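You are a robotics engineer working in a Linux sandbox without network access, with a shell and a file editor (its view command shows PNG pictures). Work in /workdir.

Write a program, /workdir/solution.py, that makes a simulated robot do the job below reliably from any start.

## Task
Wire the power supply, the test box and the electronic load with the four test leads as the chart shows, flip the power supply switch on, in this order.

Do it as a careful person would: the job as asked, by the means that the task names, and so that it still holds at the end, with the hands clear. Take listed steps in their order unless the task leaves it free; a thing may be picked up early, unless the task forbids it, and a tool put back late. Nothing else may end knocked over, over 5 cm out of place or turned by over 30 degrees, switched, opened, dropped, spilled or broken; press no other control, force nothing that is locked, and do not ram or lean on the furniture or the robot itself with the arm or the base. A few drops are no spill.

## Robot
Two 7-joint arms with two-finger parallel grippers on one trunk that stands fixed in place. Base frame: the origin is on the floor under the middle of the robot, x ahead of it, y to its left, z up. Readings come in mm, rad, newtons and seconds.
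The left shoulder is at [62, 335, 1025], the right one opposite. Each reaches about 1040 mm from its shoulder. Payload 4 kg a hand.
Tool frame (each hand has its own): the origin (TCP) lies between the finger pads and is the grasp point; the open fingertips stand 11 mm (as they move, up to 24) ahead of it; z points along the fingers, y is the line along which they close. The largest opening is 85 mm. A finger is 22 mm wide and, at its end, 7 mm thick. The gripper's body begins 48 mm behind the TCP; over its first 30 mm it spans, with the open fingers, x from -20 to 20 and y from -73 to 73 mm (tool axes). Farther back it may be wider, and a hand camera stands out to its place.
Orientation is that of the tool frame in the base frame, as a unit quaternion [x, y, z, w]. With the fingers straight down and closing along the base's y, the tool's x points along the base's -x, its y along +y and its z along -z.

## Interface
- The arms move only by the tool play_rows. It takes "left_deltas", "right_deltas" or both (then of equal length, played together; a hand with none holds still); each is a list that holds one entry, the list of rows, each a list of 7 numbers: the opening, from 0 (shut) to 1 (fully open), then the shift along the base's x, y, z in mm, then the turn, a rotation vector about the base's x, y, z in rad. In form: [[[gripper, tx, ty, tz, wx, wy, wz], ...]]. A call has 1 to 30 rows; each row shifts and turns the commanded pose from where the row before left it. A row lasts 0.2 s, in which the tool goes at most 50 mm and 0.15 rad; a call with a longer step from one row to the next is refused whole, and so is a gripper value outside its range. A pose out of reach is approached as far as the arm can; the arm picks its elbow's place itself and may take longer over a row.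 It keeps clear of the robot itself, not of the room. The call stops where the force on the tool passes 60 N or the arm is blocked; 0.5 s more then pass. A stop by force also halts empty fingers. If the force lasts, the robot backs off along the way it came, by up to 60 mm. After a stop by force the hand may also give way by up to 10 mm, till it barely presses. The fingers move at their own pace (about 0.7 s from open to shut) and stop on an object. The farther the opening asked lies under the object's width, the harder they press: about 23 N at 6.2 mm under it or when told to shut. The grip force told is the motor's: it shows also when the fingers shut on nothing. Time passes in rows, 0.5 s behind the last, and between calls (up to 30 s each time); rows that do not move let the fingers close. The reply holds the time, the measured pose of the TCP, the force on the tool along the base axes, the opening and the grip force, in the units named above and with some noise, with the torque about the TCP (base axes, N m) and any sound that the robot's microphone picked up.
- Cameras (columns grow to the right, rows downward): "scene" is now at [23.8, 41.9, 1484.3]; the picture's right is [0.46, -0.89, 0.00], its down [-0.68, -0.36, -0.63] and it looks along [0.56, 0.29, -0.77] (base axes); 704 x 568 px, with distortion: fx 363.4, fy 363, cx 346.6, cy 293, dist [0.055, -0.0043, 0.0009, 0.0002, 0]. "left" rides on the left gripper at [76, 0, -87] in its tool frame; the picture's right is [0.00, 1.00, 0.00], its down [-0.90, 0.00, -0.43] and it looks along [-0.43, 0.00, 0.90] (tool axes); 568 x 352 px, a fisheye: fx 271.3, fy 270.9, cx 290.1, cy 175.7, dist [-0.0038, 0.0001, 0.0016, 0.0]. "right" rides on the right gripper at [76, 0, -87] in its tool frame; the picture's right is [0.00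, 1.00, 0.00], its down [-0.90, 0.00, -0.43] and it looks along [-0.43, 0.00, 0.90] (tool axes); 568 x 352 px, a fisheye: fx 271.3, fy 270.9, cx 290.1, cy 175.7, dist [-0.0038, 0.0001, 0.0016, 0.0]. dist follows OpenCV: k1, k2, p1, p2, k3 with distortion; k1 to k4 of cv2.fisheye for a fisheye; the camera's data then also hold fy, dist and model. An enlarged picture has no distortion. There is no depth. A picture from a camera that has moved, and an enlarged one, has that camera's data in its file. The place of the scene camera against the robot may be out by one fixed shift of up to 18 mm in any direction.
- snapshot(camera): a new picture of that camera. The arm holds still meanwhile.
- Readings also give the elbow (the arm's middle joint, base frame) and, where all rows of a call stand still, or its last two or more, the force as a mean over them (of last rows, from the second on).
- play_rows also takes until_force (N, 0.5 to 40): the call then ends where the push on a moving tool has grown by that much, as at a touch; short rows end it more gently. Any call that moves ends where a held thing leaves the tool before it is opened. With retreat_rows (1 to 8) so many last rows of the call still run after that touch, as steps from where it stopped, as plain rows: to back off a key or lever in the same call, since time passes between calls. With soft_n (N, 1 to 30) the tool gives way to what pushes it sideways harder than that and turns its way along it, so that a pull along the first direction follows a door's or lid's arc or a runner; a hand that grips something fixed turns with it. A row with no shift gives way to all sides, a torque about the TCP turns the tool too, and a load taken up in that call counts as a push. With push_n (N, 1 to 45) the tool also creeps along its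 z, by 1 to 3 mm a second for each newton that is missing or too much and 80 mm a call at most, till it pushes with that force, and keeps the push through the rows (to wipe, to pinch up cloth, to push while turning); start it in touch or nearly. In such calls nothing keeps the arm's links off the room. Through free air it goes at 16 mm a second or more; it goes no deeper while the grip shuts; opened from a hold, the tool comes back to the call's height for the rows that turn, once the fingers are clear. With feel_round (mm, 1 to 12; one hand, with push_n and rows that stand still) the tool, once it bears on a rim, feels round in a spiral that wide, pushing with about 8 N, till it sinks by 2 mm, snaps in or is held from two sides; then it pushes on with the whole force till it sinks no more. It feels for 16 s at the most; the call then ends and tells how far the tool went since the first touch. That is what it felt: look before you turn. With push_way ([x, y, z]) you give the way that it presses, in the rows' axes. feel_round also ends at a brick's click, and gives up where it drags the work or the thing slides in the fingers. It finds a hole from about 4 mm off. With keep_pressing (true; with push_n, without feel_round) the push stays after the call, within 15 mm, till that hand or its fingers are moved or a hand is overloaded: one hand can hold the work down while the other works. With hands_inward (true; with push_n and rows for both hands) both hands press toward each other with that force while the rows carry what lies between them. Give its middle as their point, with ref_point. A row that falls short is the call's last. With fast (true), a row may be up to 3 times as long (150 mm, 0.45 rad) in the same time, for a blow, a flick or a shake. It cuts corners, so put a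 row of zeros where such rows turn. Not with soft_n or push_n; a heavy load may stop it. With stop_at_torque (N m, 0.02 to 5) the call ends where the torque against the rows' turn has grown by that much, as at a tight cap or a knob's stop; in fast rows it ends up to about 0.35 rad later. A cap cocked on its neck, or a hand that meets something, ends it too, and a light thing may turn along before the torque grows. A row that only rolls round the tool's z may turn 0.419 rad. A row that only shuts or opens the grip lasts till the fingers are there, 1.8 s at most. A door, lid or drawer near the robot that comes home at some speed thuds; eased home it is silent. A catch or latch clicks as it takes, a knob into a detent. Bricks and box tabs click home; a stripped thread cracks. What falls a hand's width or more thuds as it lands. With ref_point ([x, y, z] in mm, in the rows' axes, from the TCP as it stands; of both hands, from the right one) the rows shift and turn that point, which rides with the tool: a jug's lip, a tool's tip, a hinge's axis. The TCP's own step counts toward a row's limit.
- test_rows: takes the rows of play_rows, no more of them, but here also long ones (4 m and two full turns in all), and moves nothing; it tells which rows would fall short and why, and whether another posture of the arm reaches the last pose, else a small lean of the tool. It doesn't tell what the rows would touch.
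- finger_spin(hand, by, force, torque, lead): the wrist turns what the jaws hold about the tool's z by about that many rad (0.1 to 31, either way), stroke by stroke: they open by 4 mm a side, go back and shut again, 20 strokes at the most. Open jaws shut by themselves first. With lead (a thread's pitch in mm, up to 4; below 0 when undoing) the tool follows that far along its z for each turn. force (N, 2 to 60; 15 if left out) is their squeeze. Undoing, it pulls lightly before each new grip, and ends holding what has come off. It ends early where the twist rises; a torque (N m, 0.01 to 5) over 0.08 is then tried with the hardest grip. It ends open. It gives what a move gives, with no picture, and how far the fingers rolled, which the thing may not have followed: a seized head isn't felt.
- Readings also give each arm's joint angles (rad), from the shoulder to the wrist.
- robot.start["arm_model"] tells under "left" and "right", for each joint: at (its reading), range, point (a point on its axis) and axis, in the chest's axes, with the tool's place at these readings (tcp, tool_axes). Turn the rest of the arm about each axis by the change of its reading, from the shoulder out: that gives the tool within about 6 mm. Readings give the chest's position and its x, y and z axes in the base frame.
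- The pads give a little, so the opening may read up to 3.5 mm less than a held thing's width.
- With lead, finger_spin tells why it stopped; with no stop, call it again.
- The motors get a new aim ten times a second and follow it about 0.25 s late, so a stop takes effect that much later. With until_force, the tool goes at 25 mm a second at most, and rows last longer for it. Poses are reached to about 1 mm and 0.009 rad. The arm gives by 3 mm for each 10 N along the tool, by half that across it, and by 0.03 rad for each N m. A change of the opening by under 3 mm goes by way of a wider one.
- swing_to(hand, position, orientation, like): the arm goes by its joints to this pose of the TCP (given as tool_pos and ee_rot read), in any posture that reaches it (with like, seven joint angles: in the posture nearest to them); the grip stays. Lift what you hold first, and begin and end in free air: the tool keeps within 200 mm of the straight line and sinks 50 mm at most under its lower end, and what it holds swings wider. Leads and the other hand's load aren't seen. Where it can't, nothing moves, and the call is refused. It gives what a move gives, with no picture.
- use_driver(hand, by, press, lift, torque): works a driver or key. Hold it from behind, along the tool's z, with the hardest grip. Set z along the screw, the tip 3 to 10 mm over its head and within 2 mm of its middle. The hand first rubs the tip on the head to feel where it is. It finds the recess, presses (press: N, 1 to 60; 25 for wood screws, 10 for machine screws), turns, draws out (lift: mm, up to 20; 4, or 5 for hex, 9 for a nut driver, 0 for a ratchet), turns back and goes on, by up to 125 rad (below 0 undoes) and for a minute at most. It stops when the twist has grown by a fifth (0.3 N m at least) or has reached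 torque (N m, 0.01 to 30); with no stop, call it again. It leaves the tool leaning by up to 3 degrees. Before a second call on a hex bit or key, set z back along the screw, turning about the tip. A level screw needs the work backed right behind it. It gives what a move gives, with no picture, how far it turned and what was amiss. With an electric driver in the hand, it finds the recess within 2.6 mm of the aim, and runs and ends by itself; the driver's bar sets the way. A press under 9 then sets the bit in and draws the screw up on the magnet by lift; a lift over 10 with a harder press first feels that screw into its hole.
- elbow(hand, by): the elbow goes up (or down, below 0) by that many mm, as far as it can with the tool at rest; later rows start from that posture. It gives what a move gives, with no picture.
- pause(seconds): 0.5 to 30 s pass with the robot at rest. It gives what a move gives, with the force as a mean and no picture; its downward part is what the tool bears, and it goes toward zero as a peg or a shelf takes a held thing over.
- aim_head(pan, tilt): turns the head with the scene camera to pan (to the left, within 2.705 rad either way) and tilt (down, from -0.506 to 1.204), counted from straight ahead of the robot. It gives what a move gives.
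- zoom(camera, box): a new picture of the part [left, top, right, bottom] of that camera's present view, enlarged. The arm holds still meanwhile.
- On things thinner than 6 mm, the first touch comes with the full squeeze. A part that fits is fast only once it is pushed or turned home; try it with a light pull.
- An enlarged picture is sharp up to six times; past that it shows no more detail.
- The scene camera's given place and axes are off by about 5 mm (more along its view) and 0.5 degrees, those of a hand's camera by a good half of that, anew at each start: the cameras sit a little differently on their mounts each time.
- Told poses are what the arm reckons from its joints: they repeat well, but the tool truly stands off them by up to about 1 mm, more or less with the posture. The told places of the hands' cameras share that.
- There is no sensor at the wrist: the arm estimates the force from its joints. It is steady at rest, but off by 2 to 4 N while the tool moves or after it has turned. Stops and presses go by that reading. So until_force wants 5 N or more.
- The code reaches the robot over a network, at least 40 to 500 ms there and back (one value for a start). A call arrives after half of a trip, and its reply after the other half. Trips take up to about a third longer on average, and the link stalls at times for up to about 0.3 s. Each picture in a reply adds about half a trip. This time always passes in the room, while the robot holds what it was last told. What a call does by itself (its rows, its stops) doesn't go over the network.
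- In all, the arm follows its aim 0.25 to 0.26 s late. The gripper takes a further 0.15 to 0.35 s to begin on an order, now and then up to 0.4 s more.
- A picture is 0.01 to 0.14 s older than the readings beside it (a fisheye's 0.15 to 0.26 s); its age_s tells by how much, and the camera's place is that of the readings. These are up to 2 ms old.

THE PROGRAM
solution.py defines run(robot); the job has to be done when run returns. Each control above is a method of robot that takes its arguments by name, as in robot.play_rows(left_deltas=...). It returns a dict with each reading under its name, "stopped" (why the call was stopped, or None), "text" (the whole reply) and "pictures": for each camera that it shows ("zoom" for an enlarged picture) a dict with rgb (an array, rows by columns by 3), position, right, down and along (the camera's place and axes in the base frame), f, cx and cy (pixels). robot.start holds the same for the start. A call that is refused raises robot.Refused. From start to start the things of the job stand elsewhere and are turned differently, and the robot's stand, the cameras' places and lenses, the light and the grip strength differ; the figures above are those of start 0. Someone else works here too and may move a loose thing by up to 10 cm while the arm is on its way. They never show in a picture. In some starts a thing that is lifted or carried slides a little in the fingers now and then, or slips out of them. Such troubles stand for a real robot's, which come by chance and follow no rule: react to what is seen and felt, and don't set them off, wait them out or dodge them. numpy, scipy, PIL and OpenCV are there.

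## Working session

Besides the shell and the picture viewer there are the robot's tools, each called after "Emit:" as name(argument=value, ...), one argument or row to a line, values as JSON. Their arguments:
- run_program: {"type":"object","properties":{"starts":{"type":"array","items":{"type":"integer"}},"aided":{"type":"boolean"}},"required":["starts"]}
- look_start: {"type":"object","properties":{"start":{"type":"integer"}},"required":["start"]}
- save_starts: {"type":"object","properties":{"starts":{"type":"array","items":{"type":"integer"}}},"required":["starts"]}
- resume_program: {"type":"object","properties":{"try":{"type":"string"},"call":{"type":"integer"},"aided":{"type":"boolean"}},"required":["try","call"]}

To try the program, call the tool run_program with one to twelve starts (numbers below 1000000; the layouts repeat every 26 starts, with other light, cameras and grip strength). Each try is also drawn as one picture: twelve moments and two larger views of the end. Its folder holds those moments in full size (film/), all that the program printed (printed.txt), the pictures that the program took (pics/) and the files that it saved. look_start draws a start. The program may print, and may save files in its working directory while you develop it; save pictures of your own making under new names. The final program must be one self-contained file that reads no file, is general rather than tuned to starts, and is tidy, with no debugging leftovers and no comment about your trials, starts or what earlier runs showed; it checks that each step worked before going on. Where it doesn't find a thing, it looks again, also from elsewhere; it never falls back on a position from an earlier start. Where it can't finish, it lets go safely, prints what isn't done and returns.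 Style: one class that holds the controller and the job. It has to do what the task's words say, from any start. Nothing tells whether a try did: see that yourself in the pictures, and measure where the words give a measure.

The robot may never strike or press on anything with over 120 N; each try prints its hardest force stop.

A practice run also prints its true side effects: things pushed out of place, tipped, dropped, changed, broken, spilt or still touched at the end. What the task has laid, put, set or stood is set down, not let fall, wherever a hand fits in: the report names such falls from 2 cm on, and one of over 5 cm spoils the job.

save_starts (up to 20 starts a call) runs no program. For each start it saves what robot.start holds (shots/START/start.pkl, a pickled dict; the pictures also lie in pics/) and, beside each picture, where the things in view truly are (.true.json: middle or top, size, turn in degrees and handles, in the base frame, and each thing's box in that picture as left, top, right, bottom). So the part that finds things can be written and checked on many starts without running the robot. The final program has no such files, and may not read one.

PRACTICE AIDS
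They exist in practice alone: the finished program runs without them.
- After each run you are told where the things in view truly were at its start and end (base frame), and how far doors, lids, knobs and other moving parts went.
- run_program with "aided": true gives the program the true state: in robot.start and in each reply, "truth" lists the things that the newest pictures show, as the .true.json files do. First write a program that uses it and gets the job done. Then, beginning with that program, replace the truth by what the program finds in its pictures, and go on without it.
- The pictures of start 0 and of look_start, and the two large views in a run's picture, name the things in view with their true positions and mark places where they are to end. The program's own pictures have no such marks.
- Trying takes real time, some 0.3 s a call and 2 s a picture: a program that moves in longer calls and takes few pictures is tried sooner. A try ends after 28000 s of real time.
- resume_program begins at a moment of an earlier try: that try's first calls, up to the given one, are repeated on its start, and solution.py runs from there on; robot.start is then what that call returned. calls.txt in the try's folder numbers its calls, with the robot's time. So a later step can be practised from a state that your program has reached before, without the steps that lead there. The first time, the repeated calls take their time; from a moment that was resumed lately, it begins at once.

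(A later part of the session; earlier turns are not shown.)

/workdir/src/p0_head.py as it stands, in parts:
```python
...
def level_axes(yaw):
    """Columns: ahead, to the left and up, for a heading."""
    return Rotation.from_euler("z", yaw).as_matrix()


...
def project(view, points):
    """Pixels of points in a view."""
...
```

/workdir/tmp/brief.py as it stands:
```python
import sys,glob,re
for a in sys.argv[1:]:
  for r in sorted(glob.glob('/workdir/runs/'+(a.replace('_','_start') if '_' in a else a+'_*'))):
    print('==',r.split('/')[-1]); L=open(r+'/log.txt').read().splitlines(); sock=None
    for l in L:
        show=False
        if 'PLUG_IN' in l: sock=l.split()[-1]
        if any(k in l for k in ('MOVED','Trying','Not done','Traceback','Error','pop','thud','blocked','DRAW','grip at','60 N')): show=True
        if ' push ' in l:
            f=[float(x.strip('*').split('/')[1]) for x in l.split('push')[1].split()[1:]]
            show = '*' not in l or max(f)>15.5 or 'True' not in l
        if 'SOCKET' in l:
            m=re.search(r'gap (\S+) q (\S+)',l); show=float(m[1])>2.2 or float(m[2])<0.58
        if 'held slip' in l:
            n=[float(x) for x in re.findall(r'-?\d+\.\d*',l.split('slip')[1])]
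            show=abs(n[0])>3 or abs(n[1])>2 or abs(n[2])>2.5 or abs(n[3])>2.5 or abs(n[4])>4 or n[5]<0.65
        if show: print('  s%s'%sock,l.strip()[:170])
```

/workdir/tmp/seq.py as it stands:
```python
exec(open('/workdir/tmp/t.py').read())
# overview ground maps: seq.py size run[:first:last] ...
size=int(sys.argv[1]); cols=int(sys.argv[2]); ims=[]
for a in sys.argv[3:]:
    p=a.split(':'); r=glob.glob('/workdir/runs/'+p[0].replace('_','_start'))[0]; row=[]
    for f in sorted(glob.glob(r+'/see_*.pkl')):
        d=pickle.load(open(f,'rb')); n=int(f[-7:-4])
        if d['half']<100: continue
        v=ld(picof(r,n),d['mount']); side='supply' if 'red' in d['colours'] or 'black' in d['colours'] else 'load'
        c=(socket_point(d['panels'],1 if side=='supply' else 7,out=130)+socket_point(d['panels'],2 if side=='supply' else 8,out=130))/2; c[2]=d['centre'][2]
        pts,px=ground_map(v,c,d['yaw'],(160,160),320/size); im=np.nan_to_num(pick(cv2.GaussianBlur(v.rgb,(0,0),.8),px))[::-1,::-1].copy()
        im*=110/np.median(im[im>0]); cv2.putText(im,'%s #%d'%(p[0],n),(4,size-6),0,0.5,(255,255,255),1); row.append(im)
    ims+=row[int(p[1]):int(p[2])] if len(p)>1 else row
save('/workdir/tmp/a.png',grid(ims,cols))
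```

Emit:
run_program(
  starts=[105,106,108,110,111,114,115,116,117,124,126,130],
  aided=true,
)

```text
start 105: the program ran to its end; ended at 392 s after 276 calls; force stops 0; side effects: none; picture: runs/019_start105/film.png
truly, at the start (base frame, mm): black test lead middle [472.0, 241.0, 743.0]; black plug middle [576.0, 216.0, 746.0], turned -121.0 degrees; black plug middle [549.0, 160.0, 746.0], turned -121.0 degrees; red test lead middle [432.0, 65.0, 743.0]; red plug middle [540.0, 94.0, 746.0], turned -90.0 degrees; red plug middle [532.0, 32.0, 746.0], turned -90.0 degrees; blue test lead middle [352.0, -49.0, 742.0]; blue plug middle [454.0, -17.0, 746.0], turned -90.0 degrees; blue plug middle [459.0, -79.0, 746.0], turned -90.0 degrees; yellow test lead middle [388.0, -159.0, 743.0]; yellow plug middle [496.0, -190.0, 746.0], turned -122.0 degrees; yellow plug middle [458.0, -239.0, 746.0], turned -122.0 degrees; power supply switch middle [644.0, 227.0, 782.0], turned to -12.0 degrees (shut -12.0, open 12.0); new tip middle [485.0, 355.0, 783.0], turned -90.0 degrees; burnt tip middle [565.0, 355.0, 783.0], turned -90.0 degrees; tip stand middle [525.0, 355.0, 751.0], turned 0.0 degrees
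truly, at the end (base frame, mm): black test lead middle [527.0, 105.0, 765.0]; black plug middle [631.0, 153.0, 782.0], turned -93.0 degrees; black plug middle [619.0, 26.0, 782.0], turned -90.0 degrees; red test lead middle [528.0, 121.0, 763.0]; red plug middle [633.0, 193.0, 782.0], turned -93.0 degrees; red plug middle [618.0, 60.0, 782.0], turned -90.0 degrees; blue test lead middle [527.0, -162.0, 763.0]; blue plug middle [619.0, -110.0, 782.0], turned -91.0 degrees; blue plug middle [636.0, -203.0, 782.0], turned -91.0 degrees; yellow test lead middle [533.0, -165.0, 762.0]; yellow plug middle [619.0, -76.0, 782.0], turned -90.0 degrees; yellow plug middle [635.0, -243.0, 782.0], turned -91.0 degrees; power supply switch middle [644.0, 226.0, 782.0], turned to 12.0 degrees (shut -12.0, open 12.0); new tip middle [485.0, 355.0, 783.0], turned -90.0 degrees; sleeve nut middle [440.0, 450.0, 747.0], turned -90.0 degrees; tip sleeve middle [440.0, 520.0, 760.0], turned -90.0 degrees
truly, parts that move: power supply switch turns from -12 (shut) to 12 (open) degrees: -12 at the start, -12 to 12 on the way, 12 at the end
end [#276 t392 l] [0, 1, 2, 3, 6, 7, 8, 9] real 633

start 106: the program ran to its end; ended at 447 s after 278 calls; force stops 0; side effects: none; picture: runs/019_start106/film.png
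truly, at the start (base frame, mm): black test lead middle [509.0, 135.0, 743.0]; black plug middle [611.0, 164.0, 746.0], turned -92.0 degrees; black plug middle [616.0, 101.0, 746.0], turned -92.0 degrees; red test lead middle [518.0, 19.0, 743.0]; red plug middle [631.0, 18.0, 746.0], turned -106.0 degrees; red plug middle [606.0, -39.0, 746.0], turned -106.0 degrees; blue test lead middle [511.0, -91.0, 743.0]; blue plug middle [615.0, -118.0, 746.0], turned -121.0 degrees; blue plug middle [586.0, -173.0, 746.0], turned -121.0 degrees; yellow test lead middle [475.0, -281.0, 743.0]; yellow plug middle [582.0, -248.0, 746.0], turned -89.0 degrees; yellow plug middle [577.0, -310.0, 746.0], turned -89.0 degrees; power supply switch middle [698.0, 174.0, 782.0], turned to -12.0 degrees (shut -12.0, open 12.0); new tip middle [535.0, 305.0, 783.0], turned -90.0 degrees; burnt tip middle [615.0, 305.0, 783.0], turned -90.0 degrees; tip stand middle [575.0, 305.0, 751.0], turned 0.0 degrees
truly, at the end (base frame, mm): black test lead middle [582.0, 51.0, 763.0]; black plug middle [694.0, 99.0, 782.0], turned -87.0 degrees; black plug middle [666.0, -21.0, 782.0], turned -91.0 degrees; red test lead middle [581.0, 68.0, 762.0]; red plug middle [691.0, 139.0, 782.0], turned -86.0 degrees; red plug middle [667.0, 13.0, 782.0], turned -90.0 degrees; blue test lead middle [576.0, -211.0, 762.0]; blue plug middle [666.0, -157.0, 782.0], turned -90.0 degrees; blue plug middle [686.0, -251.0, 782.0], turned -89.0 degrees; yellow test lead middle [581.0, -213.0, 766.0]; yellow plug middle [666.0, -123.0, 782.0], turned -90.0 degrees; yellow plug middle [687.0, -291.0, 782.0], turned -89.0 degrees; power supply switch middle [699.0, 173.0, 782.0], turned to 12.0 degrees (shut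 -12.0, open 12.0); tip sleeve middle [490.0, 470.0, 760.0], turned -90.0 degrees; sleeve nut middle [490.0, 400.0, 747.0], turned -90.0 degrees; new tip middle [535.0, 305.0, 783.0], turned -90.0 degrees
truly, parts that move: power supply switch turns from -12 (shut) to 12 (open) degrees: -12 at the start, -12 to 12 on the way, 12 at the end
end [#278 t447 l] [0, 1, 2, 3, 6, 7, 8, 9] real 743

start 108: the program ran to its end; ended at 413 s after 276 calls; force stops 0; side effects: none; picture: runs/019_start108/film.png
truly, at the start (base frame, mm): black test lead middle [490.0, 123.0, 743.0]; black plug middle [587.0, 166.0, 746.0], turned -84.0 degrees; black plug middle [600.0, 105.0, 746.0], turned -84.0 degrees; red test lead middle [528.0, 31.0, 743.0]; red plug middle [638.0, 56.0, 746.0], turned -93.0 degrees; red plug middle [627.0, -5.0, 746.0], turned -93.0 degrees; blue test lead middle [495.0, -147.0, 743.0]; blue plug middle [567.0, -68.0, 746.0], turned -59.0 degrees; blue plug middle [602.0, -119.0, 746.0], turned -59.0 degrees; yellow test lead middle [467.0, -234.0, 743.0]; yellow plug middle [576.0, -208.0, 746.0], turned -92.0 degrees; yellow plug middle [567.0, -269.0, 746.0], turned -92.0 degrees; power supply switch middle [676.0, 222.0, 782.0], turned to -12.0 degrees (shut -12.0, open 12.0); new tip middle [535.0, 355.0, 783.0], turned -90.0 degrees; burnt tip middle [615.0, 355.0, 783.0], turned -90.0 degrees; tip stand middle [575.0, 355.0, 751.0], turned 0.0 degrees
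truly, at the end (base frame, mm): black test lead middle [578.0, 89.0, 762.0]; black plug middle [667.0, 148.0, 782.0], turned -90.0 degrees; black plug middle [690.0, 33.0, 782.0], turned -94.0 degrees; red test lead middle [580.0, 120.0, 765.0]; red plug middle [667.0, 188.0, 782.0], turned -90.0 degrees; red plug middle [692.0, 67.0, 782.0], turned -94.0 degrees; blue test lead middle [574.0, -145.0, 762.0]; blue plug middle [681.0, -103.0, 782.0], turned -94.0 degrees; blue plug middle [669.0, -196.0, 782.0], turned -90.0 degrees; yellow test lead middle [581.0, -149.0, 764.0]; yellow plug middle [683.0, -69.0, 782.0], turned -94.0 degrees; yellow plug middle [669.0, -236.0, 782.0], turned -90.0 degrees; power supply switch middle [676.0, 221.0, 782.0], turned to 12.0 degrees (shut -12.0, open 12.0); new tip middle [535.0, 355.0, 783.0], turned -90.0 degrees; sleeve nut middle [490.0, 450.0, 747.0], turned -90.0 degrees; tip sleeve middle [490.0, 520.0, 760.0], turned -90.0 degrees
truly, parts that move: power supply switch turns from -12 (shut) to 12 (open) degrees: -12 at the start, -12 to 12 on the way, 12 at the end
end [#276 t413 l] [0, 1, 2, 3, 6, 7, 8, 9] real 705

start 110: the program ran to its end; ended at 386 s after 279 calls; force stops 0; side effects: none; picture: runs/019_start110/film.png
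truly, at the start (base frame, mm): black test lead middle [448.0, 118.0, 743.0]; black plug middle [544.0, 163.0, 746.0], turned -82.0 degrees; black plug middle [559.0, 102.0, 746.0], turned -82.0 degrees; red test lead middle [446.0, 31.0, 743.0]; red plug middle [558.0, 28.0, 746.0], turned -107.0 degrees; red plug middle [532.0, -29.0, 746.0], turned -107.0 degrees; blue test lead middle [474.0, -108.0, 743.0]; blue plug middle [581.0, -104.0, 746.0], turned -105.0 degrees; blue plug middle [569.0, -165.0, 746.0], turned -105.0 degrees; yellow test lead middle [434.0, -257.0, 743.0]; yellow plug middle [533.0, -206.0, 746.0], turned -79.0 degrees; yellow plug middle [539.0, -268.0, 746.0], turned -79.0 degrees; power supply switch middle [628.0, 171.0, 782.0], turned to -12.0 degrees (shut -12.0, open 12.0); new tip middle [485.0, 305.0, 783.0], turned -90.0 degrees; burnt tip middle [565.0, 305.0, 783.0], turned -90.0 degrees; electronic load middle [700.0, -272.0, 792.0], turned -90.0 degrees
truly, at the end (base frame, mm): black test lead middle [520.0, 45.0, 763.0]; black plug middle [619.0, 96.0, 782.0], turned -90.0 degrees; black plug middle [618.0, -27.0, 782.0], turned -90.0 degrees; red test lead middle [521.0, 60.0, 763.0]; red plug middle [619.0, 136.0, 782.0], turned -90.0 degrees; red plug middle [618.0, 7.0, 782.0], turned -90.0 degrees; blue test lead middle [517.0, -204.0, 763.0]; blue plug middle [618.0, -163.0, 782.0], turned -90.0 degrees; blue plug middle [619.0, -246.0, 782.0], turned -90.0 degrees; yellow test lead middle [522.0, -211.0, 764.0]; yellow plug middle [618.0, -129.0, 782.0], turned -90.0 degrees; yellow plug middle [619.0, -286.0, 782.0], turned -90.0 degrees; power supply switch middle [628.0, 170.0, 782.0], turned to 12.0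 degrees (shut -12.0, open 12.0); tip sleeve middle [440.0, 470.0, 760.0], turned -90.0 degrees; sleeve nut middle [440.0, 400.0, 747.0], turned -90.0 degrees; new tip middle [485.0, 305.0, 783.0], turned -90.0 degrees
truly, parts that move: power supply switch turns from -12 (shut) to 12 (open) degrees: -12 at the start, -12 to 12 on the way, 12 at the end
end [#279 t386 l] [0, 1, 2, 3, 6, 7, 8, 9] real 662

start 111: the program ran to its end; ended at 384 s after 277 calls; force stops 0; side effects: none; picture: runs/019_start111/film.png
truly, at the start (base frame, mm): black test lead middle [412.0, 267.0, 743.0]; black plug middle [516.0, 286.0, 746.0], turned -97.0 degrees; black plug middle [515.0, 223.0, 746.0], turned -97.0 degrees; red test lead middle [422.0, 131.0, 743.0]; red plug middle [527.0, 171.0, 746.0], turned -85.0 degrees; red plug middle [525.0, 108.0, 746.0], turned -85.0 degrees; blue test lead middle [474.0, 28.0, 743.0]; blue plug middle [581.0, 35.0, 746.0], turned -104.0 degrees; blue plug middle [570.0, -26.0, 746.0], turned -104.0 degrees; yellow test lead middle [454.0, -170.0, 743.0]; yellow plug middle [523.0, -82.0, 746.0], turned -54.0 degrees; yellow plug middle [554.0, -136.0, 746.0], turned -54.0 degrees; power supply switch middle [648.0, 325.0, 782.0], turned to -12.0 degrees (shut -12.0, open 12.0); new tip middle [485.0, 455.0, 783.0], turned -90.0 degrees; burnt tip middle [565.0, 455.0, 783.0], turned -90.0 degrees; tip stand middle [525.0, 455.0, 751.0], turned 0.0 degrees
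truly, at the end (base frame, mm): black test lead middle [533.0, 205.0, 765.0]; black plug middle [641.0, 250.0, 782.0], turned -88.0 degrees; black plug middle [619.0, 126.0, 782.0], turned -90.0 degrees; red test lead middle [531.0, 219.0, 763.0]; red plug middle [640.0, 290.0, 782.0], turned -88.0 degrees; red plug middle [619.0, 160.0, 782.0], turned -90.0 degrees; blue test lead middle [519.0, -45.0, 760.0]; blue plug middle [619.0, -10.0, 782.0], turned -90.0 degrees; blue plug middle [619.0, -96.0, 782.0], turned -90.0 degrees; yellow test lead middle [522.0, -57.0, 766.0]; yellow plug middle [619.0, 24.0, 782.0], turned -90.0 degrees; yellow plug middle [619.0, -136.0, 782.0], turned -90.0 degrees; power supply switch middle [648.0, 324.0, 782.0], turned to 12.0 degrees (shut -12.0, open 12.0); new tip middle [485.0, 455.0, 783.0], turned -90.0 degrees; screw terminal middle [490.0, -475.0, 757.0], turned 90.0 degrees; burnt tip middle [565.0, 455.0, 783.0], turned -90.0 degrees
truly, parts that move: power supply switch turns from -12 (shut) to 12 (open) degrees: -12 at the start, -12 to 12 on the way, 12 at the end
end [#277 t384 l] [0, 1, 2, 3, 6, 7, 8, 9] real 631

start 114: the program ran to its end; ended at 387 s after 279 calls; force stops 0; side effects: none; picture: runs/019_start114/film.png
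truly, at the start (base frame, mm): black test lead middle [549.0, 72.0, 743.0]; black plug middle [638.0, 129.0, 746.0], turned -74.0 degrees; black plug middle [661.0, 71.0, 746.0], turned -75.0 degrees; red test lead middle [522.0, -41.0, 743.0]; red plug middle [628.0, -4.0, 746.0], turned -86.0 degrees; red plug middle [624.0, -66.0, 746.0], turned -86.0 degrees; blue test lead middle [533.0, -209.0, 743.0]; blue plug middle [637.0, -184.0, 746.0], turned -94.0 degrees; blue plug middle [637.0, -247.0, 746.0], turned -94.0 degrees; yellow test lead middle [547.0, -322.0, 743.0]; yellow plug middle [654.0, -292.0, 746.0], turned -90.0 degrees; yellow plug middle [648.0, -354.0, 746.0], turned -90.0 degrees; power supply switch middle [728.0, 121.0, 782.0], turned to -12.0 degrees (shut -12.0, open 12.0); new tip middle [585.0, 255.0, 783.0], turned -90.0 degrees; burnt tip middle [665.0, 255.0, 783.0], turned -90.0 degrees; tip stand middle [625.0, 255.0, 751.0], turned 0.0 degrees
truly, at the end (base frame, mm): black test lead middle [619.0, -13.0, 764.0]; black plug middle [719.0, 46.0, 782.0], turned -90.0 degrees; black plug middle [719.0, -74.0, 782.0], turned -90.0 degrees; red test lead middle [620.0, 19.0, 762.0]; red plug middle [719.0, 86.0, 782.0], turned -90.0 degrees; red plug middle [719.0, -40.0, 782.0], turned -90.0 degrees; blue test lead middle [625.0, -253.0, 761.0]; blue plug middle [719.0, -210.0, 782.0], turned -90.0 degrees; blue plug middle [733.0, -296.0, 782.0], turned -90.0 degrees; yellow test lead middle [629.0, -262.0, 766.0]; yellow plug middle [719.0, -176.0, 782.0], turned -90.0 degrees; yellow plug middle [733.0, -336.0, 782.0], turned -90.0 degrees; power supply switch middle [728.0, 120.0, 782.0], turned to 12.0 degrees (shut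 -12.0, open 12.0); tip sleeve middle [540.0, 420.0, 760.0], turned -90.0 degrees; sleeve nut middle [540.0, 350.0, 747.0], turned -90.0 degrees; new tip middle [585.0, 255.0, 783.0], turned -90.0 degrees
truly, parts that move: power supply switch turns from -12 (shut) to 12 (open) degrees: -12 at the start, -12 to 12 on the way, 12 at the end
end [#279 t387 l] [0, 1, 2, 3, 6, 7, 8, 9] real 636

start 115: the program ran to its end; ended at 1007 s after 552 calls; force stops 0; side effects: none; picture: runs/019_start115/film.png
truly, at the start (base frame, mm): black test lead middle [463.0, 214.0, 743.0]; black plug middle [565.0, 243.0, 746.0], turned -91.0 degrees; black plug middle [570.0, 181.0, 746.0], turned -91.0 degrees; red test lead middle [459.0, 49.0, 743.0]; red plug middle [571.0, 54.0, 746.0], turned -103.0 degrees; red plug middle [549.0, -4.0, 746.0], turned -103.0 degrees; blue test lead middle [366.0, -65.0, 742.0]; blue plug middle [468.0, -33.0, 746.0], turned -90.0 degrees; blue plug middle [472.0, -95.0, 746.0], turned -90.0 degrees; yellow test lead middle [432.0, -301.0, 743.0]; yellow plug middle [503.0, -214.0, 746.0], turned -55.0 degrees; yellow plug middle [533.0, -268.0, 746.0], turned -55.0 degrees; power supply switch middle [628.0, 221.0, 782.0], turned to -12.0 degrees (shut -12.0, open 12.0); new tip middle [485.0, 355.0, 783.0], turned -90.0 degrees; burnt tip middle [565.0, 355.0, 783.0], turned -90.0 degrees; tip stand middle [525.0, 355.0, 751.0], turned 0.0 degrees
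truly, at the end (base frame, mm): black test lead middle [519.0, 85.0, 762.0]; black plug middle [619.0, 146.0, 782.0], turned -90.0 degrees; black plug middle [619.0, 26.0, 782.0], turned -90.0 degrees; red test lead middle [519.0, 121.0, 763.0]; red plug middle [619.0, 186.0, 782.0], turned -90.0 degrees; red plug middle [619.0, 60.0, 782.0], turned -90.0 degrees; blue test lead middle [549.0, -221.0, 776.0]; blue plug middle [590.0, -146.0, 747.0], turned 169.0 degrees; blue plug middle [632.0, -202.0, 782.0], turned -89.0 degrees; yellow test lead middle [532.0, -162.0, 760.0]; yellow plug middle [619.0, -76.0, 782.0], turned -90.0 degrees; yellow plug middle [633.0, -242.0, 782.0], turned -89.0 degrees; power supply switch middle [628.0, 221.0, 782.0], turned to -12.0 degrees (shut -12.0, open 12.0); new tip middle [485.0, 355.0, 783.0], turned -90.0 degrees; sleeve nut middle [440.0, 450.0, 747.0], turned -90.0 degrees; tip sleeve middle [440.0, 520.0, 760.0], turned -90.0 degrees
truly, parts that move: power supply switch turns from -12 (shut) to 12 (open) degrees: -12 at the start, -12 to -12 on the way, -12 at the end
Not done: a plug does not latch in its socket.
end [#552 t1007 r] [0, 1, 2, 3, 7, 8, 9] real 1605

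start 116: the program ran to its end; ended at 438 s after 308 calls; force stops 0; side effects: none; picture: runs/019_start116/film.png
truly, at the start (base frame, mm): black test lead middle [456.0, 146.0, 743.0]; black plug middle [562.0, 155.0, 746.0], turned -102.0 degrees; black plug middle [555.0, 93.0, 746.0], turned -102.0 degrees; red test lead middle [521.0, 56.0, 743.0]; red plug middle [631.0, 79.0, 746.0], turned -94.0 degrees; red plug middle [619.0, 17.0, 746.0], turned -94.0 degrees; blue test lead middle [471.0, -46.0, 743.0]; blue plug middle [578.0, -53.0, 746.0], turned -111.0 degrees; blue plug middle [559.0, -113.0, 746.0], turned -111.0 degrees; yellow test lead middle [499.0, -229.0, 743.0]; yellow plug middle [600.0, -182.0, 746.0], turned -81.0 degrees; yellow plug middle [604.0, -244.0, 746.0], turned -81.0 degrees; power supply switch middle [675.0, 220.0, 782.0], turned to -12.0 degrees (shut -12.0, open 12.0); new tip middle [535.0, 355.0, 783.0], turned -90.0 degrees; electronic load middle [750.0, -222.0, 792.0], turned -90.0 degrees; burnt tip middle [615.0, 355.0, 783.0], turned -90.0 degrees
truly, at the end (base frame, mm): black test lead middle [569.0, 96.0, 763.0]; black plug middle [666.0, 145.0, 782.0], turned -90.0 degrees; black plug middle [669.0, 26.0, 782.0], turned -90.0 degrees; red test lead middle [569.0, 111.0, 764.0]; red plug middle [666.0, 185.0, 782.0], turned -89.0 degrees; red plug middle [669.0, 60.0, 782.0], turned -90.0 degrees; blue test lead middle [568.0, -149.0, 761.0]; blue plug middle [669.0, -110.0, 782.0], turned -90.0 degrees; blue plug middle [669.0, -196.0, 782.0], turned -90.0 degrees; yellow test lead middle [572.0, -158.0, 766.0]; yellow plug middle [669.0, -76.0, 782.0], turned -90.0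 degrees; yellow plug middle [669.0, -236.0, 782.0], turned -90.0 degrees; power supply switch middle [675.0, 219.0, 782.0], turned to 12.0 degrees (shut -12.0, open 12.0); new tip middle [535.0, 355.0, 783.0], turned -90.0 degrees; sleeve nut middle [490.0, 450.0, 747.0], turned -90.0 degrees; tip sleeve middle [490.0, 520.0, 760.0], turned -90.0 degrees
truly, parts that move: power supply switch turns from -12 (shut) to 12 (open) degrees: -12 at the start, -12 to 12 on the way, 12 at the end
end [#308 t438 l] [0, 1, 2, 3, 6, 7, 8, 9] real 715

start 117: the program ran to its end; ended at 394 s after 277 calls; force stops 0; side effects: none; picture: runs/019_start117/film.png
truly, at the start (base frame, mm): black test lead middle [495.0, 231.0, 743.0]; black plug middle [593.0, 273.0, 746.0], turned -84.0 degrees; black plug middle [605.0, 212.0, 746.0], turned -84.0 degrees; red test lead middle [519.0, 124.0, 743.0]; red plug middle [625.0, 161.0, 746.0], turned -86.0 degrees; red plug middle [621.0, 99.0, 746.0], turned -86.0 degrees; blue test lead middle [506.0, -51.0, 743.0]; blue plug middle [582.0, 25.0, 746.0], turned -62.0 degrees; blue plug middle [614.0, -29.0, 746.0], turned -62.0 degrees; yellow test lead middle [434.0, -95.0, 744.0]; yellow plug middle [542.0, -119.0, 747.0], turned -113.0 degrees; yellow plug middle [511.0, -170.0, 746.0], turned -121.0 degrees; power supply switch middle [693.0, 278.0, 782.0], turned to -12.0 degrees (shut -12.0, open 12.0); new tip middle [535.0, 405.0, 783.0], turned -90.0 degrees; burnt tip middle [615.0, 405.0, 783.0], turned -90.0 degrees; tip stand middle [575.0, 405.0, 751.0], turned 0.0 degrees
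truly, at the end (base frame, mm): black test lead middle [576.0, 156.0, 764.0]; black plug middle [678.0, 204.0, 782.0], turned -95.0 degrees; black plug middle [669.0, 76.0, 782.0], turned -90.0 degrees; red test lead middle [577.0, 171.0, 763.0]; red plug middle [681.0, 244.0, 782.0], turned -94.0 degrees; red plug middle [669.0, 110.0, 782.0], turned -90.0 degrees; blue test lead middle [577.0, -107.0, 763.0]; blue plug middle [669.0, -60.0, 782.0], turned -90.0 degrees; blue plug middle [687.0, -146.0, 782.0], turned -93.0 degrees; yellow test lead middle [581.0, -111.0, 762.0]; yellow plug middle [669.0, -26.0, 782.0], turned -90.0 degrees; yellow plug middle [684.0, -186.0, 782.0], turned -93.0 degrees; power supply switch middle [693.0, 277.0, 782.0], turned to 12.0 degrees (shut -12.0, open 12.0); new tip middle [535.0, 405.0, 783.0], turned -90.0 degrees; sleeve nut middle [490.0, 500.0, 747.0], turned -90.0 degrees; tip sleeve middle [490.0, 570.0, 760.0], turned -90.0 degrees
truly, parts that move: power supply switch turns from -12 (shut) to 12 (open) degrees: -12 at the start, -12 to 12 on the way, 12 at the end
end [#277 t394 l] [0, 1, 2, 3, 6, 7, 8, 9] real 663

start 124: the program ran to its end; ended at 655 s after 367 calls; force stops 0; side effects: none; picture: runs/019_start124/film.png
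truly, at the start (base frame, mm): black test lead middle [514.0, 214.0, 744.0]; black plug middle [619.0, 241.0, 746.0], turned -92.0 degrees; black plug middle [618.0, 180.0, 746.0], turned -90.0 degrees; red test lead middle [526.0, 145.0, 744.0]; red plug middle [638.0, 128.0, 746.0], turned -112.0 degrees; red plug middle [605.0, 75.0, 746.0], turned -115.0 degrees; blue test lead middle [469.0, -115.0, 743.0]; blue plug middle [558.0, -56.0, 746.0], turned -74.0 degrees; blue plug middle [579.0, -115.0, 746.0], turned -74.0 degrees; yellow test lead middle [440.0, -261.0, 743.0]; yellow plug middle [525.0, -187.0, 746.0], turned -65.0 degrees; yellow plug middle [545.0, -246.0, 746.0], turned -65.0 degrees; power supply switch middle [690.0, 227.0, 782.0], turned to -12.0 degrees (shut -12.0, open 12.0); new tip middle [535.0, 355.0, 783.0], turned -90.0 degrees; burnt tip middle [615.0, 355.0, 783.0], turned -90.0 degrees; tip stand middle [575.0, 355.0, 751.0], turned 0.0 degrees
truly, at the end (base frame, mm): black test lead middle [579.0, 92.0, 763.0]; black plug middle [688.0, 152.0, 782.0], turned -85.0 degrees; black plug middle [669.0, 26.0, 782.0], turned -90.0 degrees; red test lead middle [584.0, 118.0, 769.0]; red plug middle [684.0, 191.0, 782.0], turned 96.0 degrees; red plug middle [668.0, 60.0, 782.0], turned -90.0 degrees; blue test lead middle [568.0, -148.0, 762.0]; blue plug middle [669.0, -110.0, 782.0], turned -90.0 degrees; blue plug middle [669.0, -196.0, 782.0], turned -90.0 degrees; yellow test lead middle [573.0, -157.0, 764.0]; yellow plug middle [669.0, -76.0, 782.0], turned -90.0 degrees; yellow plug middle [669.0, -236.0, 782.0], turned -90.0 degrees; power supply switch middle [690.0, 226.0, 782.0], turned to 12.0 degrees (shut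 -12.0, open 12.0); new tip middle [535.0, 355.0, 783.0], turned -90.0 degrees; sleeve nut middle [490.0, 450.0, 747.0], turned -90.0 degrees; tip sleeve middle [490.0, 520.0, 760.0], turned -90.0 degrees
truly, parts that move: power supply switch turns from -12 (shut) to 12 (open) degrees: -12 at the start, -12 to 12 on the way, 12 at the end
end [#367 t655 l] [0, 1, 2, 3, 6, 7, 8, 9] real 1058

start 126: the program ran to its end; ended at 400 s after 291 calls; force stops 0; side effects: none; picture: runs/019_start126/film.png
truly, at the start (base frame, mm): black test lead middle [537.0, 209.0, 743.0]; black plug middle [641.0, 186.0, 746.0], turned -120.0 degrees; black plug middle [616.0, 129.0, 746.0], turned -120.0 degrees; red test lead middle [516.0, 8.0, 749.0]; red plug middle [619.0, 45.0, 746.0], turned -84.0 degrees; red plug middle [618.0, -18.0, 746.0], turned -84.0 degrees; blue test lead middle [434.0, -3.0, 743.0]; blue plug middle [538.0, -26.0, 746.0], turned -120.0 degrees; blue plug middle [510.0, -82.0, 746.0], turned -120.0 degrees; yellow test lead middle [474.0, -194.0, 743.0]; yellow plug middle [574.0, -142.0, 746.0], turned -79.0 degrees; yellow plug middle [580.0, -204.0, 746.0], turned -79.0 degrees; power supply switch middle [698.0, 219.0, 782.0], turned to -12.0 degrees (shut -12.0, open 12.0); electronic load middle [750.0, -222.0, 792.0], turned -90.0 degrees; new tip middle [535.0, 355.0, 783.0], turned -90.0 degrees; burnt tip middle [615.0, 355.0, 783.0], turned -90.0 degrees
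truly, at the end (base frame, mm): black test lead middle [595.0, 85.0, 763.0]; black plug middle [694.0, 144.0, 782.0], turned -86.0 degrees; black plug middle [695.0, 22.0, 782.0], turned -88.0 degrees; red test lead middle [595.0, 101.0, 767.0]; red plug middle [691.0, 184.0, 782.0], turned -86.0 degrees; red plug middle [693.0, 56.0, 782.0], turned -87.0 degrees; blue test lead middle [584.0, -145.0, 763.0]; blue plug middle [700.0, -114.0, 782.0], turned -88.0 degrees; blue plug middle [669.0, -196.0, 782.0], turned -90.0 degrees; yellow test lead middle [588.0, -154.0, 762.0]; yellow plug middle [699.0, -80.0, 782.0], turned -88.0 degrees; yellow plug middle [669.0, -236.0, 782.0], turned -90.0 degrees; power supply switch middle [698.0, 218.0, 782.0], turned to 12.0 degrees (shut -12.0, open 12.0); tip sleeve middle [490.0, 520.0, 760.0], turned -90.0 degrees; sleeve nut middle [490.0, 450.0, 747.0], turned -90.0 degrees; new tip middle [535.0, 355.0, 783.0], turned -90.0 degrees
truly, parts that move: power supply switch turns from -12 (shut) to 12 (open) degrees: -12 at the start, -12 to 12 on the way, 12 at the end
end [#291 t400 l] [0, 1, 2, 3, 6, 7, 8, 9] real 657

start 130: the program ran to its end; ended at 199 s after 146 calls; force stops 0; side effects: none; picture: runs/019_start130/film.png
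truly, at the start (base frame, mm): black test lead middle [412.0, 473.0, 743.0]; black plug middle [423.0, 579.0, 746.0], turned -23.0 degrees; black plug middle [482.0, 560.0, 746.0], turned -23.0 degrees; red test lead middle [452.0, 348.0, 744.0]; red plug middle [496.0, 449.0, 746.0], turned -35.0 degrees; red plug middle [542.0, 407.0, 746.0], turned -42.0 degrees; blue test lead middle [475.0, 292.0, 744.0]; blue plug middle [557.0, 359.0, 747.0], turned -68.0 degrees; blue plug middle [586.0, 302.0, 746.0], turned -69.0 degrees; yellow test lead middle [686.0, 175.0, 743.0]; yellow plug middle [710.0, 284.0, 746.0], turned -28.0 degrees; yellow plug middle [762.0, 249.0, 746.0], turned -28.0 degrees; power supply switch middle [473.0, 649.0, 782.0], turned to -12.0 degrees (shut -12.0, open 12.0); power supply middle [559.0, 664.0, 792.0], turned -46.0 degrees; new tip middle [269.0, 629.0, 783.0], turned -45.0 degrees; burnt tip middle [325.0, 686.0, 783.0], turned -45.0 degrees
truly, at the end (base frame, mm): black test lead middle [482.0, 474.0, 764.0]; black plug middle [518.0, 589.0, 782.0], turned -46.0 degrees; black plug middle [596.0, 491.0, 782.0], turned -45.0 degrees; red test lead middle [473.0, 489.0, 762.0]; red plug middle [490.0, 618.0, 782.0], turned -46.0 degrees; red plug middle [572.0, 515.0, 782.0], turned -45.0 degrees; blue test lead middle [475.0, 379.0, 744.0]; blue plug middle [558.0, 389.0, 747.0], turned -121.0 degrees; blue plug middle [583.0, 304.0, 747.0], turned -109.0 degrees; yellow test lead middle [686.0, 175.0, 743.0]; yellow plug middle [710.0, 284.0, 746.0], turned -28.0 degrees; yellow plug middle [762.0, 249.0, 746.0], turned -28.0 degrees; power supply switch middle [473.0, 649.0, 782.0], turned to -12.0 degrees (shut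 -12.0, open 12.0); new tip middle [269.0, 629.0, 783.0], turned -45.0 degrees; burnt tip middle [325.0, 686.0, 783.0], turned -45.0 degrees; sleeve nut middle [170.0, 665.0, 747.0], turned -45.0 degrees
truly, parts that move: power supply switch turns from -12 (shut) to 12 (open) degrees: -12 at the start, -12 to -12 on the way, -12 at the end
Not done: the left hand cannot get to [700. 348. 923.].
end [#146 t199 l] [0, 1, 2, 3] real 345
```

```bash
cd /workdir; sed -i "s/'RELOC',/'DRAW','grip at',/" tmp/brief.py; python3 tmp/brief.py 019 | cut -c1-150 | head -120; tail -8 runs/019_start130/log.txt | cut -c1-160
```

```text
== 019_start105
== 019_start106
== 019_start108
== 019_start110
  s3 [#63 t94 l] held slip [-0.3  0.3  0.3] yaw,pitch [0. 0.] q 0.64 err [-1.7  0.4  0.7] tilt 90
== 019_start111
== 019_start114
  s0 [#99 t139 l] push True 5.0/-1 4.8/7 4.2/10 0.9/8* 0.1/10* 0.1/16* 0.1/-2*
  s7 [#202 t288 r] push True 5.4/7 0.7/6* 0.1/10* 0.1/14* -0.1/16* -0.2/8*
== 019_start115
  s1 [#117 t196 l] held slip [-2.   0.3  0.5] yaw,pitch [ 0.2 -4.4] q 0.69 err [ 0.4 -0.1 -1.1] tilt 86
  s9 [#209 t351 r] DRAW yellow [ 509.4 -204.6]
  s9 grip at 52 yaw 42 shift [ -8.1 -24.    0. ] turn -31
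  s6 [#248 t416 r] DRAW blue [506.9 -73.9]
  s6 grip at 88 yaw -74 shift [-7.8 32.   0. ] turn 166
  s6 [#261 t448 r] DRAW blue [ 463.8 -179.2]
  s6 grip at 52 yaw 24 shift [-72.2 -31.7   0. ] turn -116
  s6 [#274 t475 r] DRAW blue [ 425.7 -154.5]
  s6 grip at 98 yaw -11 shift [-15.8  40.1   0. ] turn -58
  s6 [#287 t500 r] DRAW blue [ 426.6 -111.9]
  s6 grip at 114 yaw -43 shift [-16.1 -15.9   0. ] turn -48
  s6 [#300 t526 r] DRAW blue [428.6 -99.1]
  s6 grip at 52 yaw -41 shift [-15.9  16.1   0. ] turn -50
  s6 [#313 t552 r] DRAW blue [445.4 -73. ]
  s6 grip at 52 yaw -65 shift [-16.1 -15.9   0. ] turn -27
  s6 [#326 t578 r] DRAW blue [440.  -93.5]
  s6 grip at 52 yaw -58 shift [-15.9  16.1   0. ] turn -34
  s6 [#339 t604 r] DRAW blue [445.1 -74.8]
  s6 grip at 52 yaw -67 shift [-16.1 -15.9   0. ] turn -25
  s6 [#352 t631 r] DRAW blue [437.2 -99.8]
  s6 grip at 52 yaw -54 shift [-15.9  16.1   0. ] turn -37
  s6 [#365 t657 r] DRAW blue [441.8 -83.8]
  s6 grip at 52 yaw -60 shift [-15.9  16.1   0. ] turn -32
  s6 [#378 t683 r] DRAW blue [445.8 -66.4]
  s6 grip at 52 yaw -70 shift [-16.1 -15.9   0. ] turn -22
  s6 [#391 t710 r] DRAW blue [436.3 -90.6]
  s6 grip at 52 yaw -58 shift [-16.1 -15.9   0. ] turn -34
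  s6 [#404 t736 r] DRAW blue [ 433.3 -116.7]
  s6 grip at 79 yaw -6 shift [-55.9  16.3   0. ] turn -85
  s6 [#417 t762 r] DRAW blue [ 428.5 -120.4]
  s6 grip at 128 yaw 12 shift [  7.9 -24.    0. ] turn -81
  s6 [#430 t788 r] DRAW blue [ 429.  -117.1]
  s6 grip at 121 yaw -55 shift [-111.8   48.5    0. ] turn 124
  s6 #437 stopped in row 18 (right hand): touch heard: pop
  s6 [#443 t820 r] DRAW blue [ 366.8 -114.2]
  s6 grip at 52 yaw -24 shift [-16.1 -15.9   0. ] turn -67
  s8 [#496 t913 r] push False 7.3/-0 6.9/7 6.3/9 5.2/11 1.8/8 1.3/11 1.1/15 1.2/18 1.2/0
  s8 [#513 t940 r] push False 6.7/-1 6.6/5 6.2/9 5.2/11 3.1/12 1.2/12 0.9/14 0.9/1
  s8 [#530 t967 r] push False 6.6/-0 6.6/5 6.1/9 5.2/11 2.2/10 1.3/10 1.3/14 1.4/-0
  s8 [#546 t993 r] push False 7.4/-2 7.4/6 6.9/8 6.2/10 4.2/10 2.2/10 2.0/13 2.0/0
  s8 Not done: a plug does not latch in its socket.
== 019_start116
  s2 [#107 t148 l] DRAW black [569.   77.4]
  s2 grip at 109 yaw -73 shift [24.1 15.9  0. ] turn 16
  s2 [#120 t171 l] DRAW black [569.5  73. ]
  s2 grip at 51 yaw -56 shift [24.  -0.1  0. ] turn 45
== 019_start117
== 019_start124
  s1 [#103 t179 l] DRAW red [634.7  96. ]
  s1 grip at 51 yaw 43 shift [-23.9  24.1   0. ] turn -31
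  s1 [#116 t206 l] DRAW red [643.9  91.5]
  s1 grip at 51 yaw 35 shift [-23.8  32.1   0. ] turn -23
  s1 [#129 t232 l] DRAW red [649.6  86.6]
  s1 grip at 51 yaw 28 shift [-23.8  40.1   0. ] turn -16
  s1 [#142 t256 l] DRAW red [652.2  87.2]
  s1 grip at 126 yaw -19 shift [-24.   -7.9   0. ] turn -49
  s1 [#155 t282 l] DRAW red [609.4  76.6]
  s1 grip at 72 yaw 45 shift [ -8.1 -24.    0. ] turn -57
  s1 [#168 t307 l] DRAW red [596.5  47.5]
  s1 grip at 52 yaw 49 shift [-24.    0.1   0. ] turn -72
  s0 [#193 t354 l] held slip [ 0.   0.5 -0.9] yaw,pitch [ -0.1 -16.7] q 0.66 err [-23.1   2.9  -5. ] tilt 73
  s7 [#311 t558 r] DRAW blue [ 590.6 -115.8]
  s7 grip at 89 yaw -20 shift [ -0.2 -32.    0. ] turn -3
== 019_start126
  s1 [#44 t66 l] push False 8.2/0 8.2/7 7.4/10 6.8/12 6.0/15 5.5/18 5.5/1
  s1 [#57 t81 l] push True 7.3/2 7.2/8 6.7/11 6.1/14 5.7/17 5.1/19 3.8/19 1.4/19* 1.3/2*
== 019_start130
  s0 Not done: the left hand cannot get to [700. 348. 923.].
      track 0.3 [-0.1  0.2  0. ]
[#137 t187 l] SOCKET 2 gap -0.2 q 0.73 true [ 0.7 -0.1 -0.2] 90
      track 0.3 [-0.2  0.3  0. ]
[#139 t188 l] SOCKET 3 gap 0.2 q 0.73 true [ 0.7  0.1 -0.2] 91
  sighted [4, 5, 6, 7, 8, 9]
Not done: the left hand cannot get to [700. 348. 923.].
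[#144 t195 l] grip 21.0 -> 20.3 0.1 [662.8 409.1 912.4] [-0.8  0.9 -1.6]
end [#146 t199 l] [0, 1, 2, 3] real 345
```

```bash
cd /workdir && python3 tmp/seq.py 240 6 019_115:4:22 019_124:0:12; grep -n "#19[0-9] \|#2[0-4][0-9] \|plan" runs/019_start115/log.txt | sed -n '5,40p' | grep -v "touch$" | cut -c1-130
```

```text
126:      plan [7, 6, 9, 8]
147:      plan [9, 6, 8]
152:[#190 t323 r] PLUG_IN 9
153:[#194 t328 r] held slip [-0.7 -0.3 -0.3] yaw,pitch [0.2 0.8] q 0.72 err [-0.9  0.4  0.2] tilt 91
157:   #201  heard: snap
158:[#202 t341 r] push True 5.6/-1 5.5/6 5.0/9 4.7/12 2.5/10 0.4/10* 0.4/2*
160:[#203 t343 r] grip 21.0 -> 20.8 0.0 [ 621.9 -237.4  801.2] [1.1 0.6 0. ]
162:[#207 t348 r] SOCKET 9 gap -0.0 q 0.74 true [-0.2  0.6 -0.2] 91
163:[#209 t351 r] see [ 507.1 -150.9  746.2] 165
167:      plan [6, 8]
168:[#209 t351 r] DRAW yellow [ 509.4 -204.6]
170:[#214 t362 r] grip 0.0 -> 3.2 26.3 [ 466.1 -233.2  764.6] [-0.9 -0.5 -0.3]
171:[#218 t369 r] grip 14.0 -> 14.0 0.1 [ 458.9 -256.9  764.9] [-0.7  0.2  0.4]
172:[#222 t375 r] see [ 506.3 -148.9  746.2] 165
175:      plan [6, 8]
176:[#222 t375 r] PICK yellow [ 509.5 -233.7]
177:[#225 t379 r] see [ 496.5 -238.7  746.2] 50
179:[#229 t388 r] grip 0.0 -> 12.8 26.2 [ 488.6 -242.1  766.8] [0.4 0.5 0.2]
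180:[#230 t390 r] PLUG_IN 6
181:[#234 t395 r] held slip [ 0.1  0.3 -0.3] yaw,pitch [0.8 0.6] q 0.71 err [-0.  -0.  -0.2] tilt 91
185:   #240  heard: snap
186:[#242 t408 r] push True 5.5/-0 5.5/7 5.0/8 4.2/10 0.7/7* 0.3/10* 0.2/-1*
188:[#243 t410 r] grip 21.0 -> 20.8 0.1 [606.7 -75.2 802.1] [0.7 1.2 0.5]
190:[#246 t413 r] SOCKET 6 gap -0.0 q 0.72 true [-0.4  0.8 -0.2] 90
191:[#248 t416 r] see [514.9 -85.6 746.2] 165
193:      plan [8]
194:[#248 t416 r] DRAW blue [506.9 -73.9]
200:      plan [8]
209:      plan [8]
216:      plan [8]
223:      plan [8]
230:      plan [8]
237:      plan [8]
244:      plan [8]Traceback (most recent call last):
  File "/workdir/tmp/seq.py", line 11, in <module>
    pts,px=ground_map(v,c,d['yaw'],(160,160),320/size); im=np.nan_to_num(pick(cv2.GaussianBlur(v.rgb,(0,0),.8),px))[::-1,::-1].copy()
           ^^^^^^^^^^
NameError: name 'ground_map' is not defined
```

View /workdir/tmp/a.png

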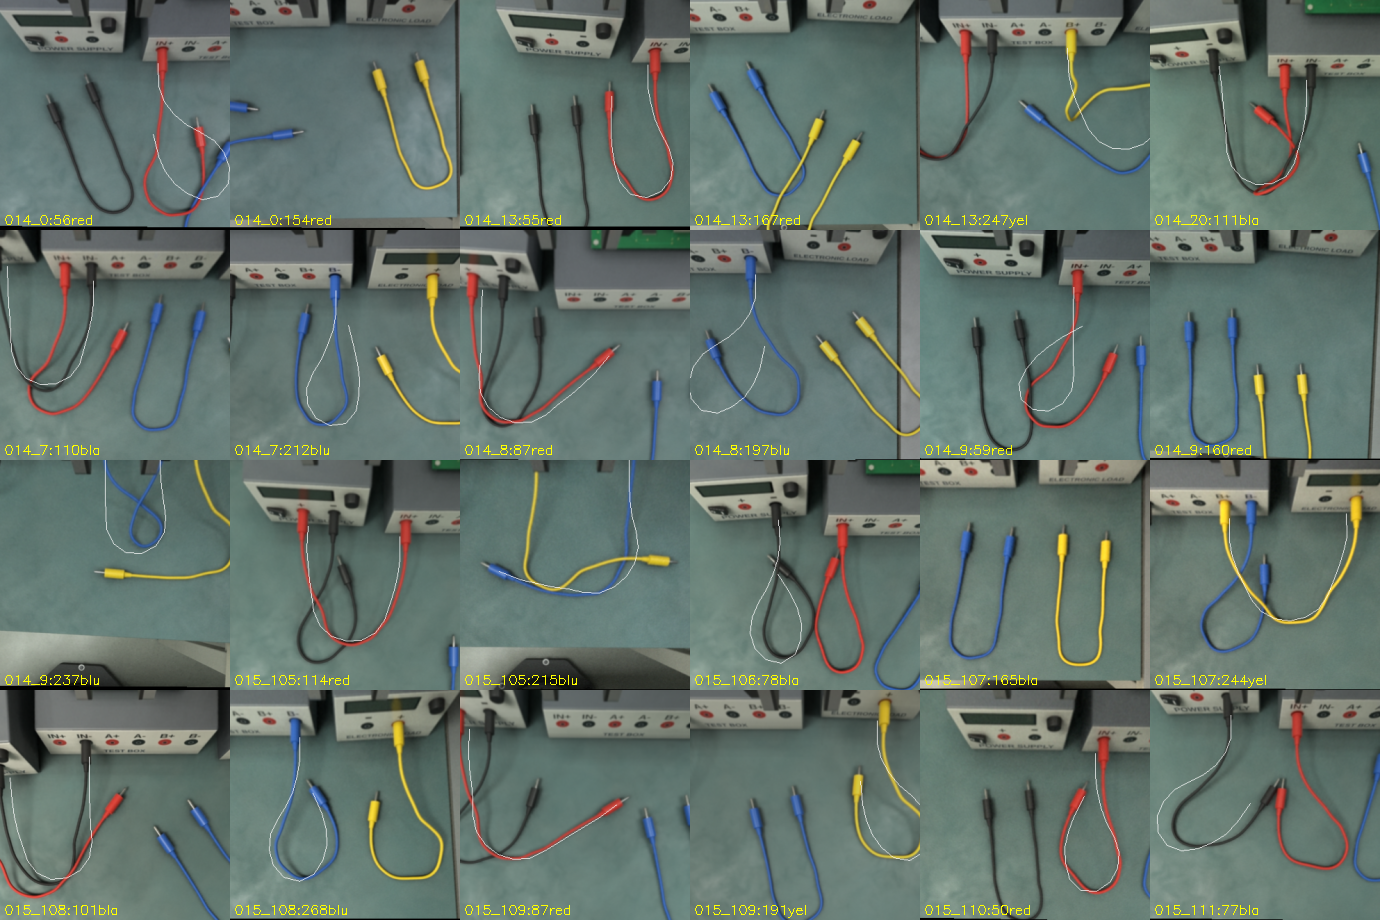

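```bash
cd /workdir && cat >> tmp/t.py <<'EOF'
def ground_map(view, centre, yaw, half, step):
    ahead, left = np.meshgrid(*(np.arange(-h, h + step / 2, step) for h in half), indexing="ij")
    points = centre + np.stack([ahead, left, 0 * ahead], -1) @ level_axes(yaw).T
    return points, project(view, points)
EOF
python3 tmp/seq.py 240 6 019_115:4:16 019_124:0:12
```

```text
(no output)
```

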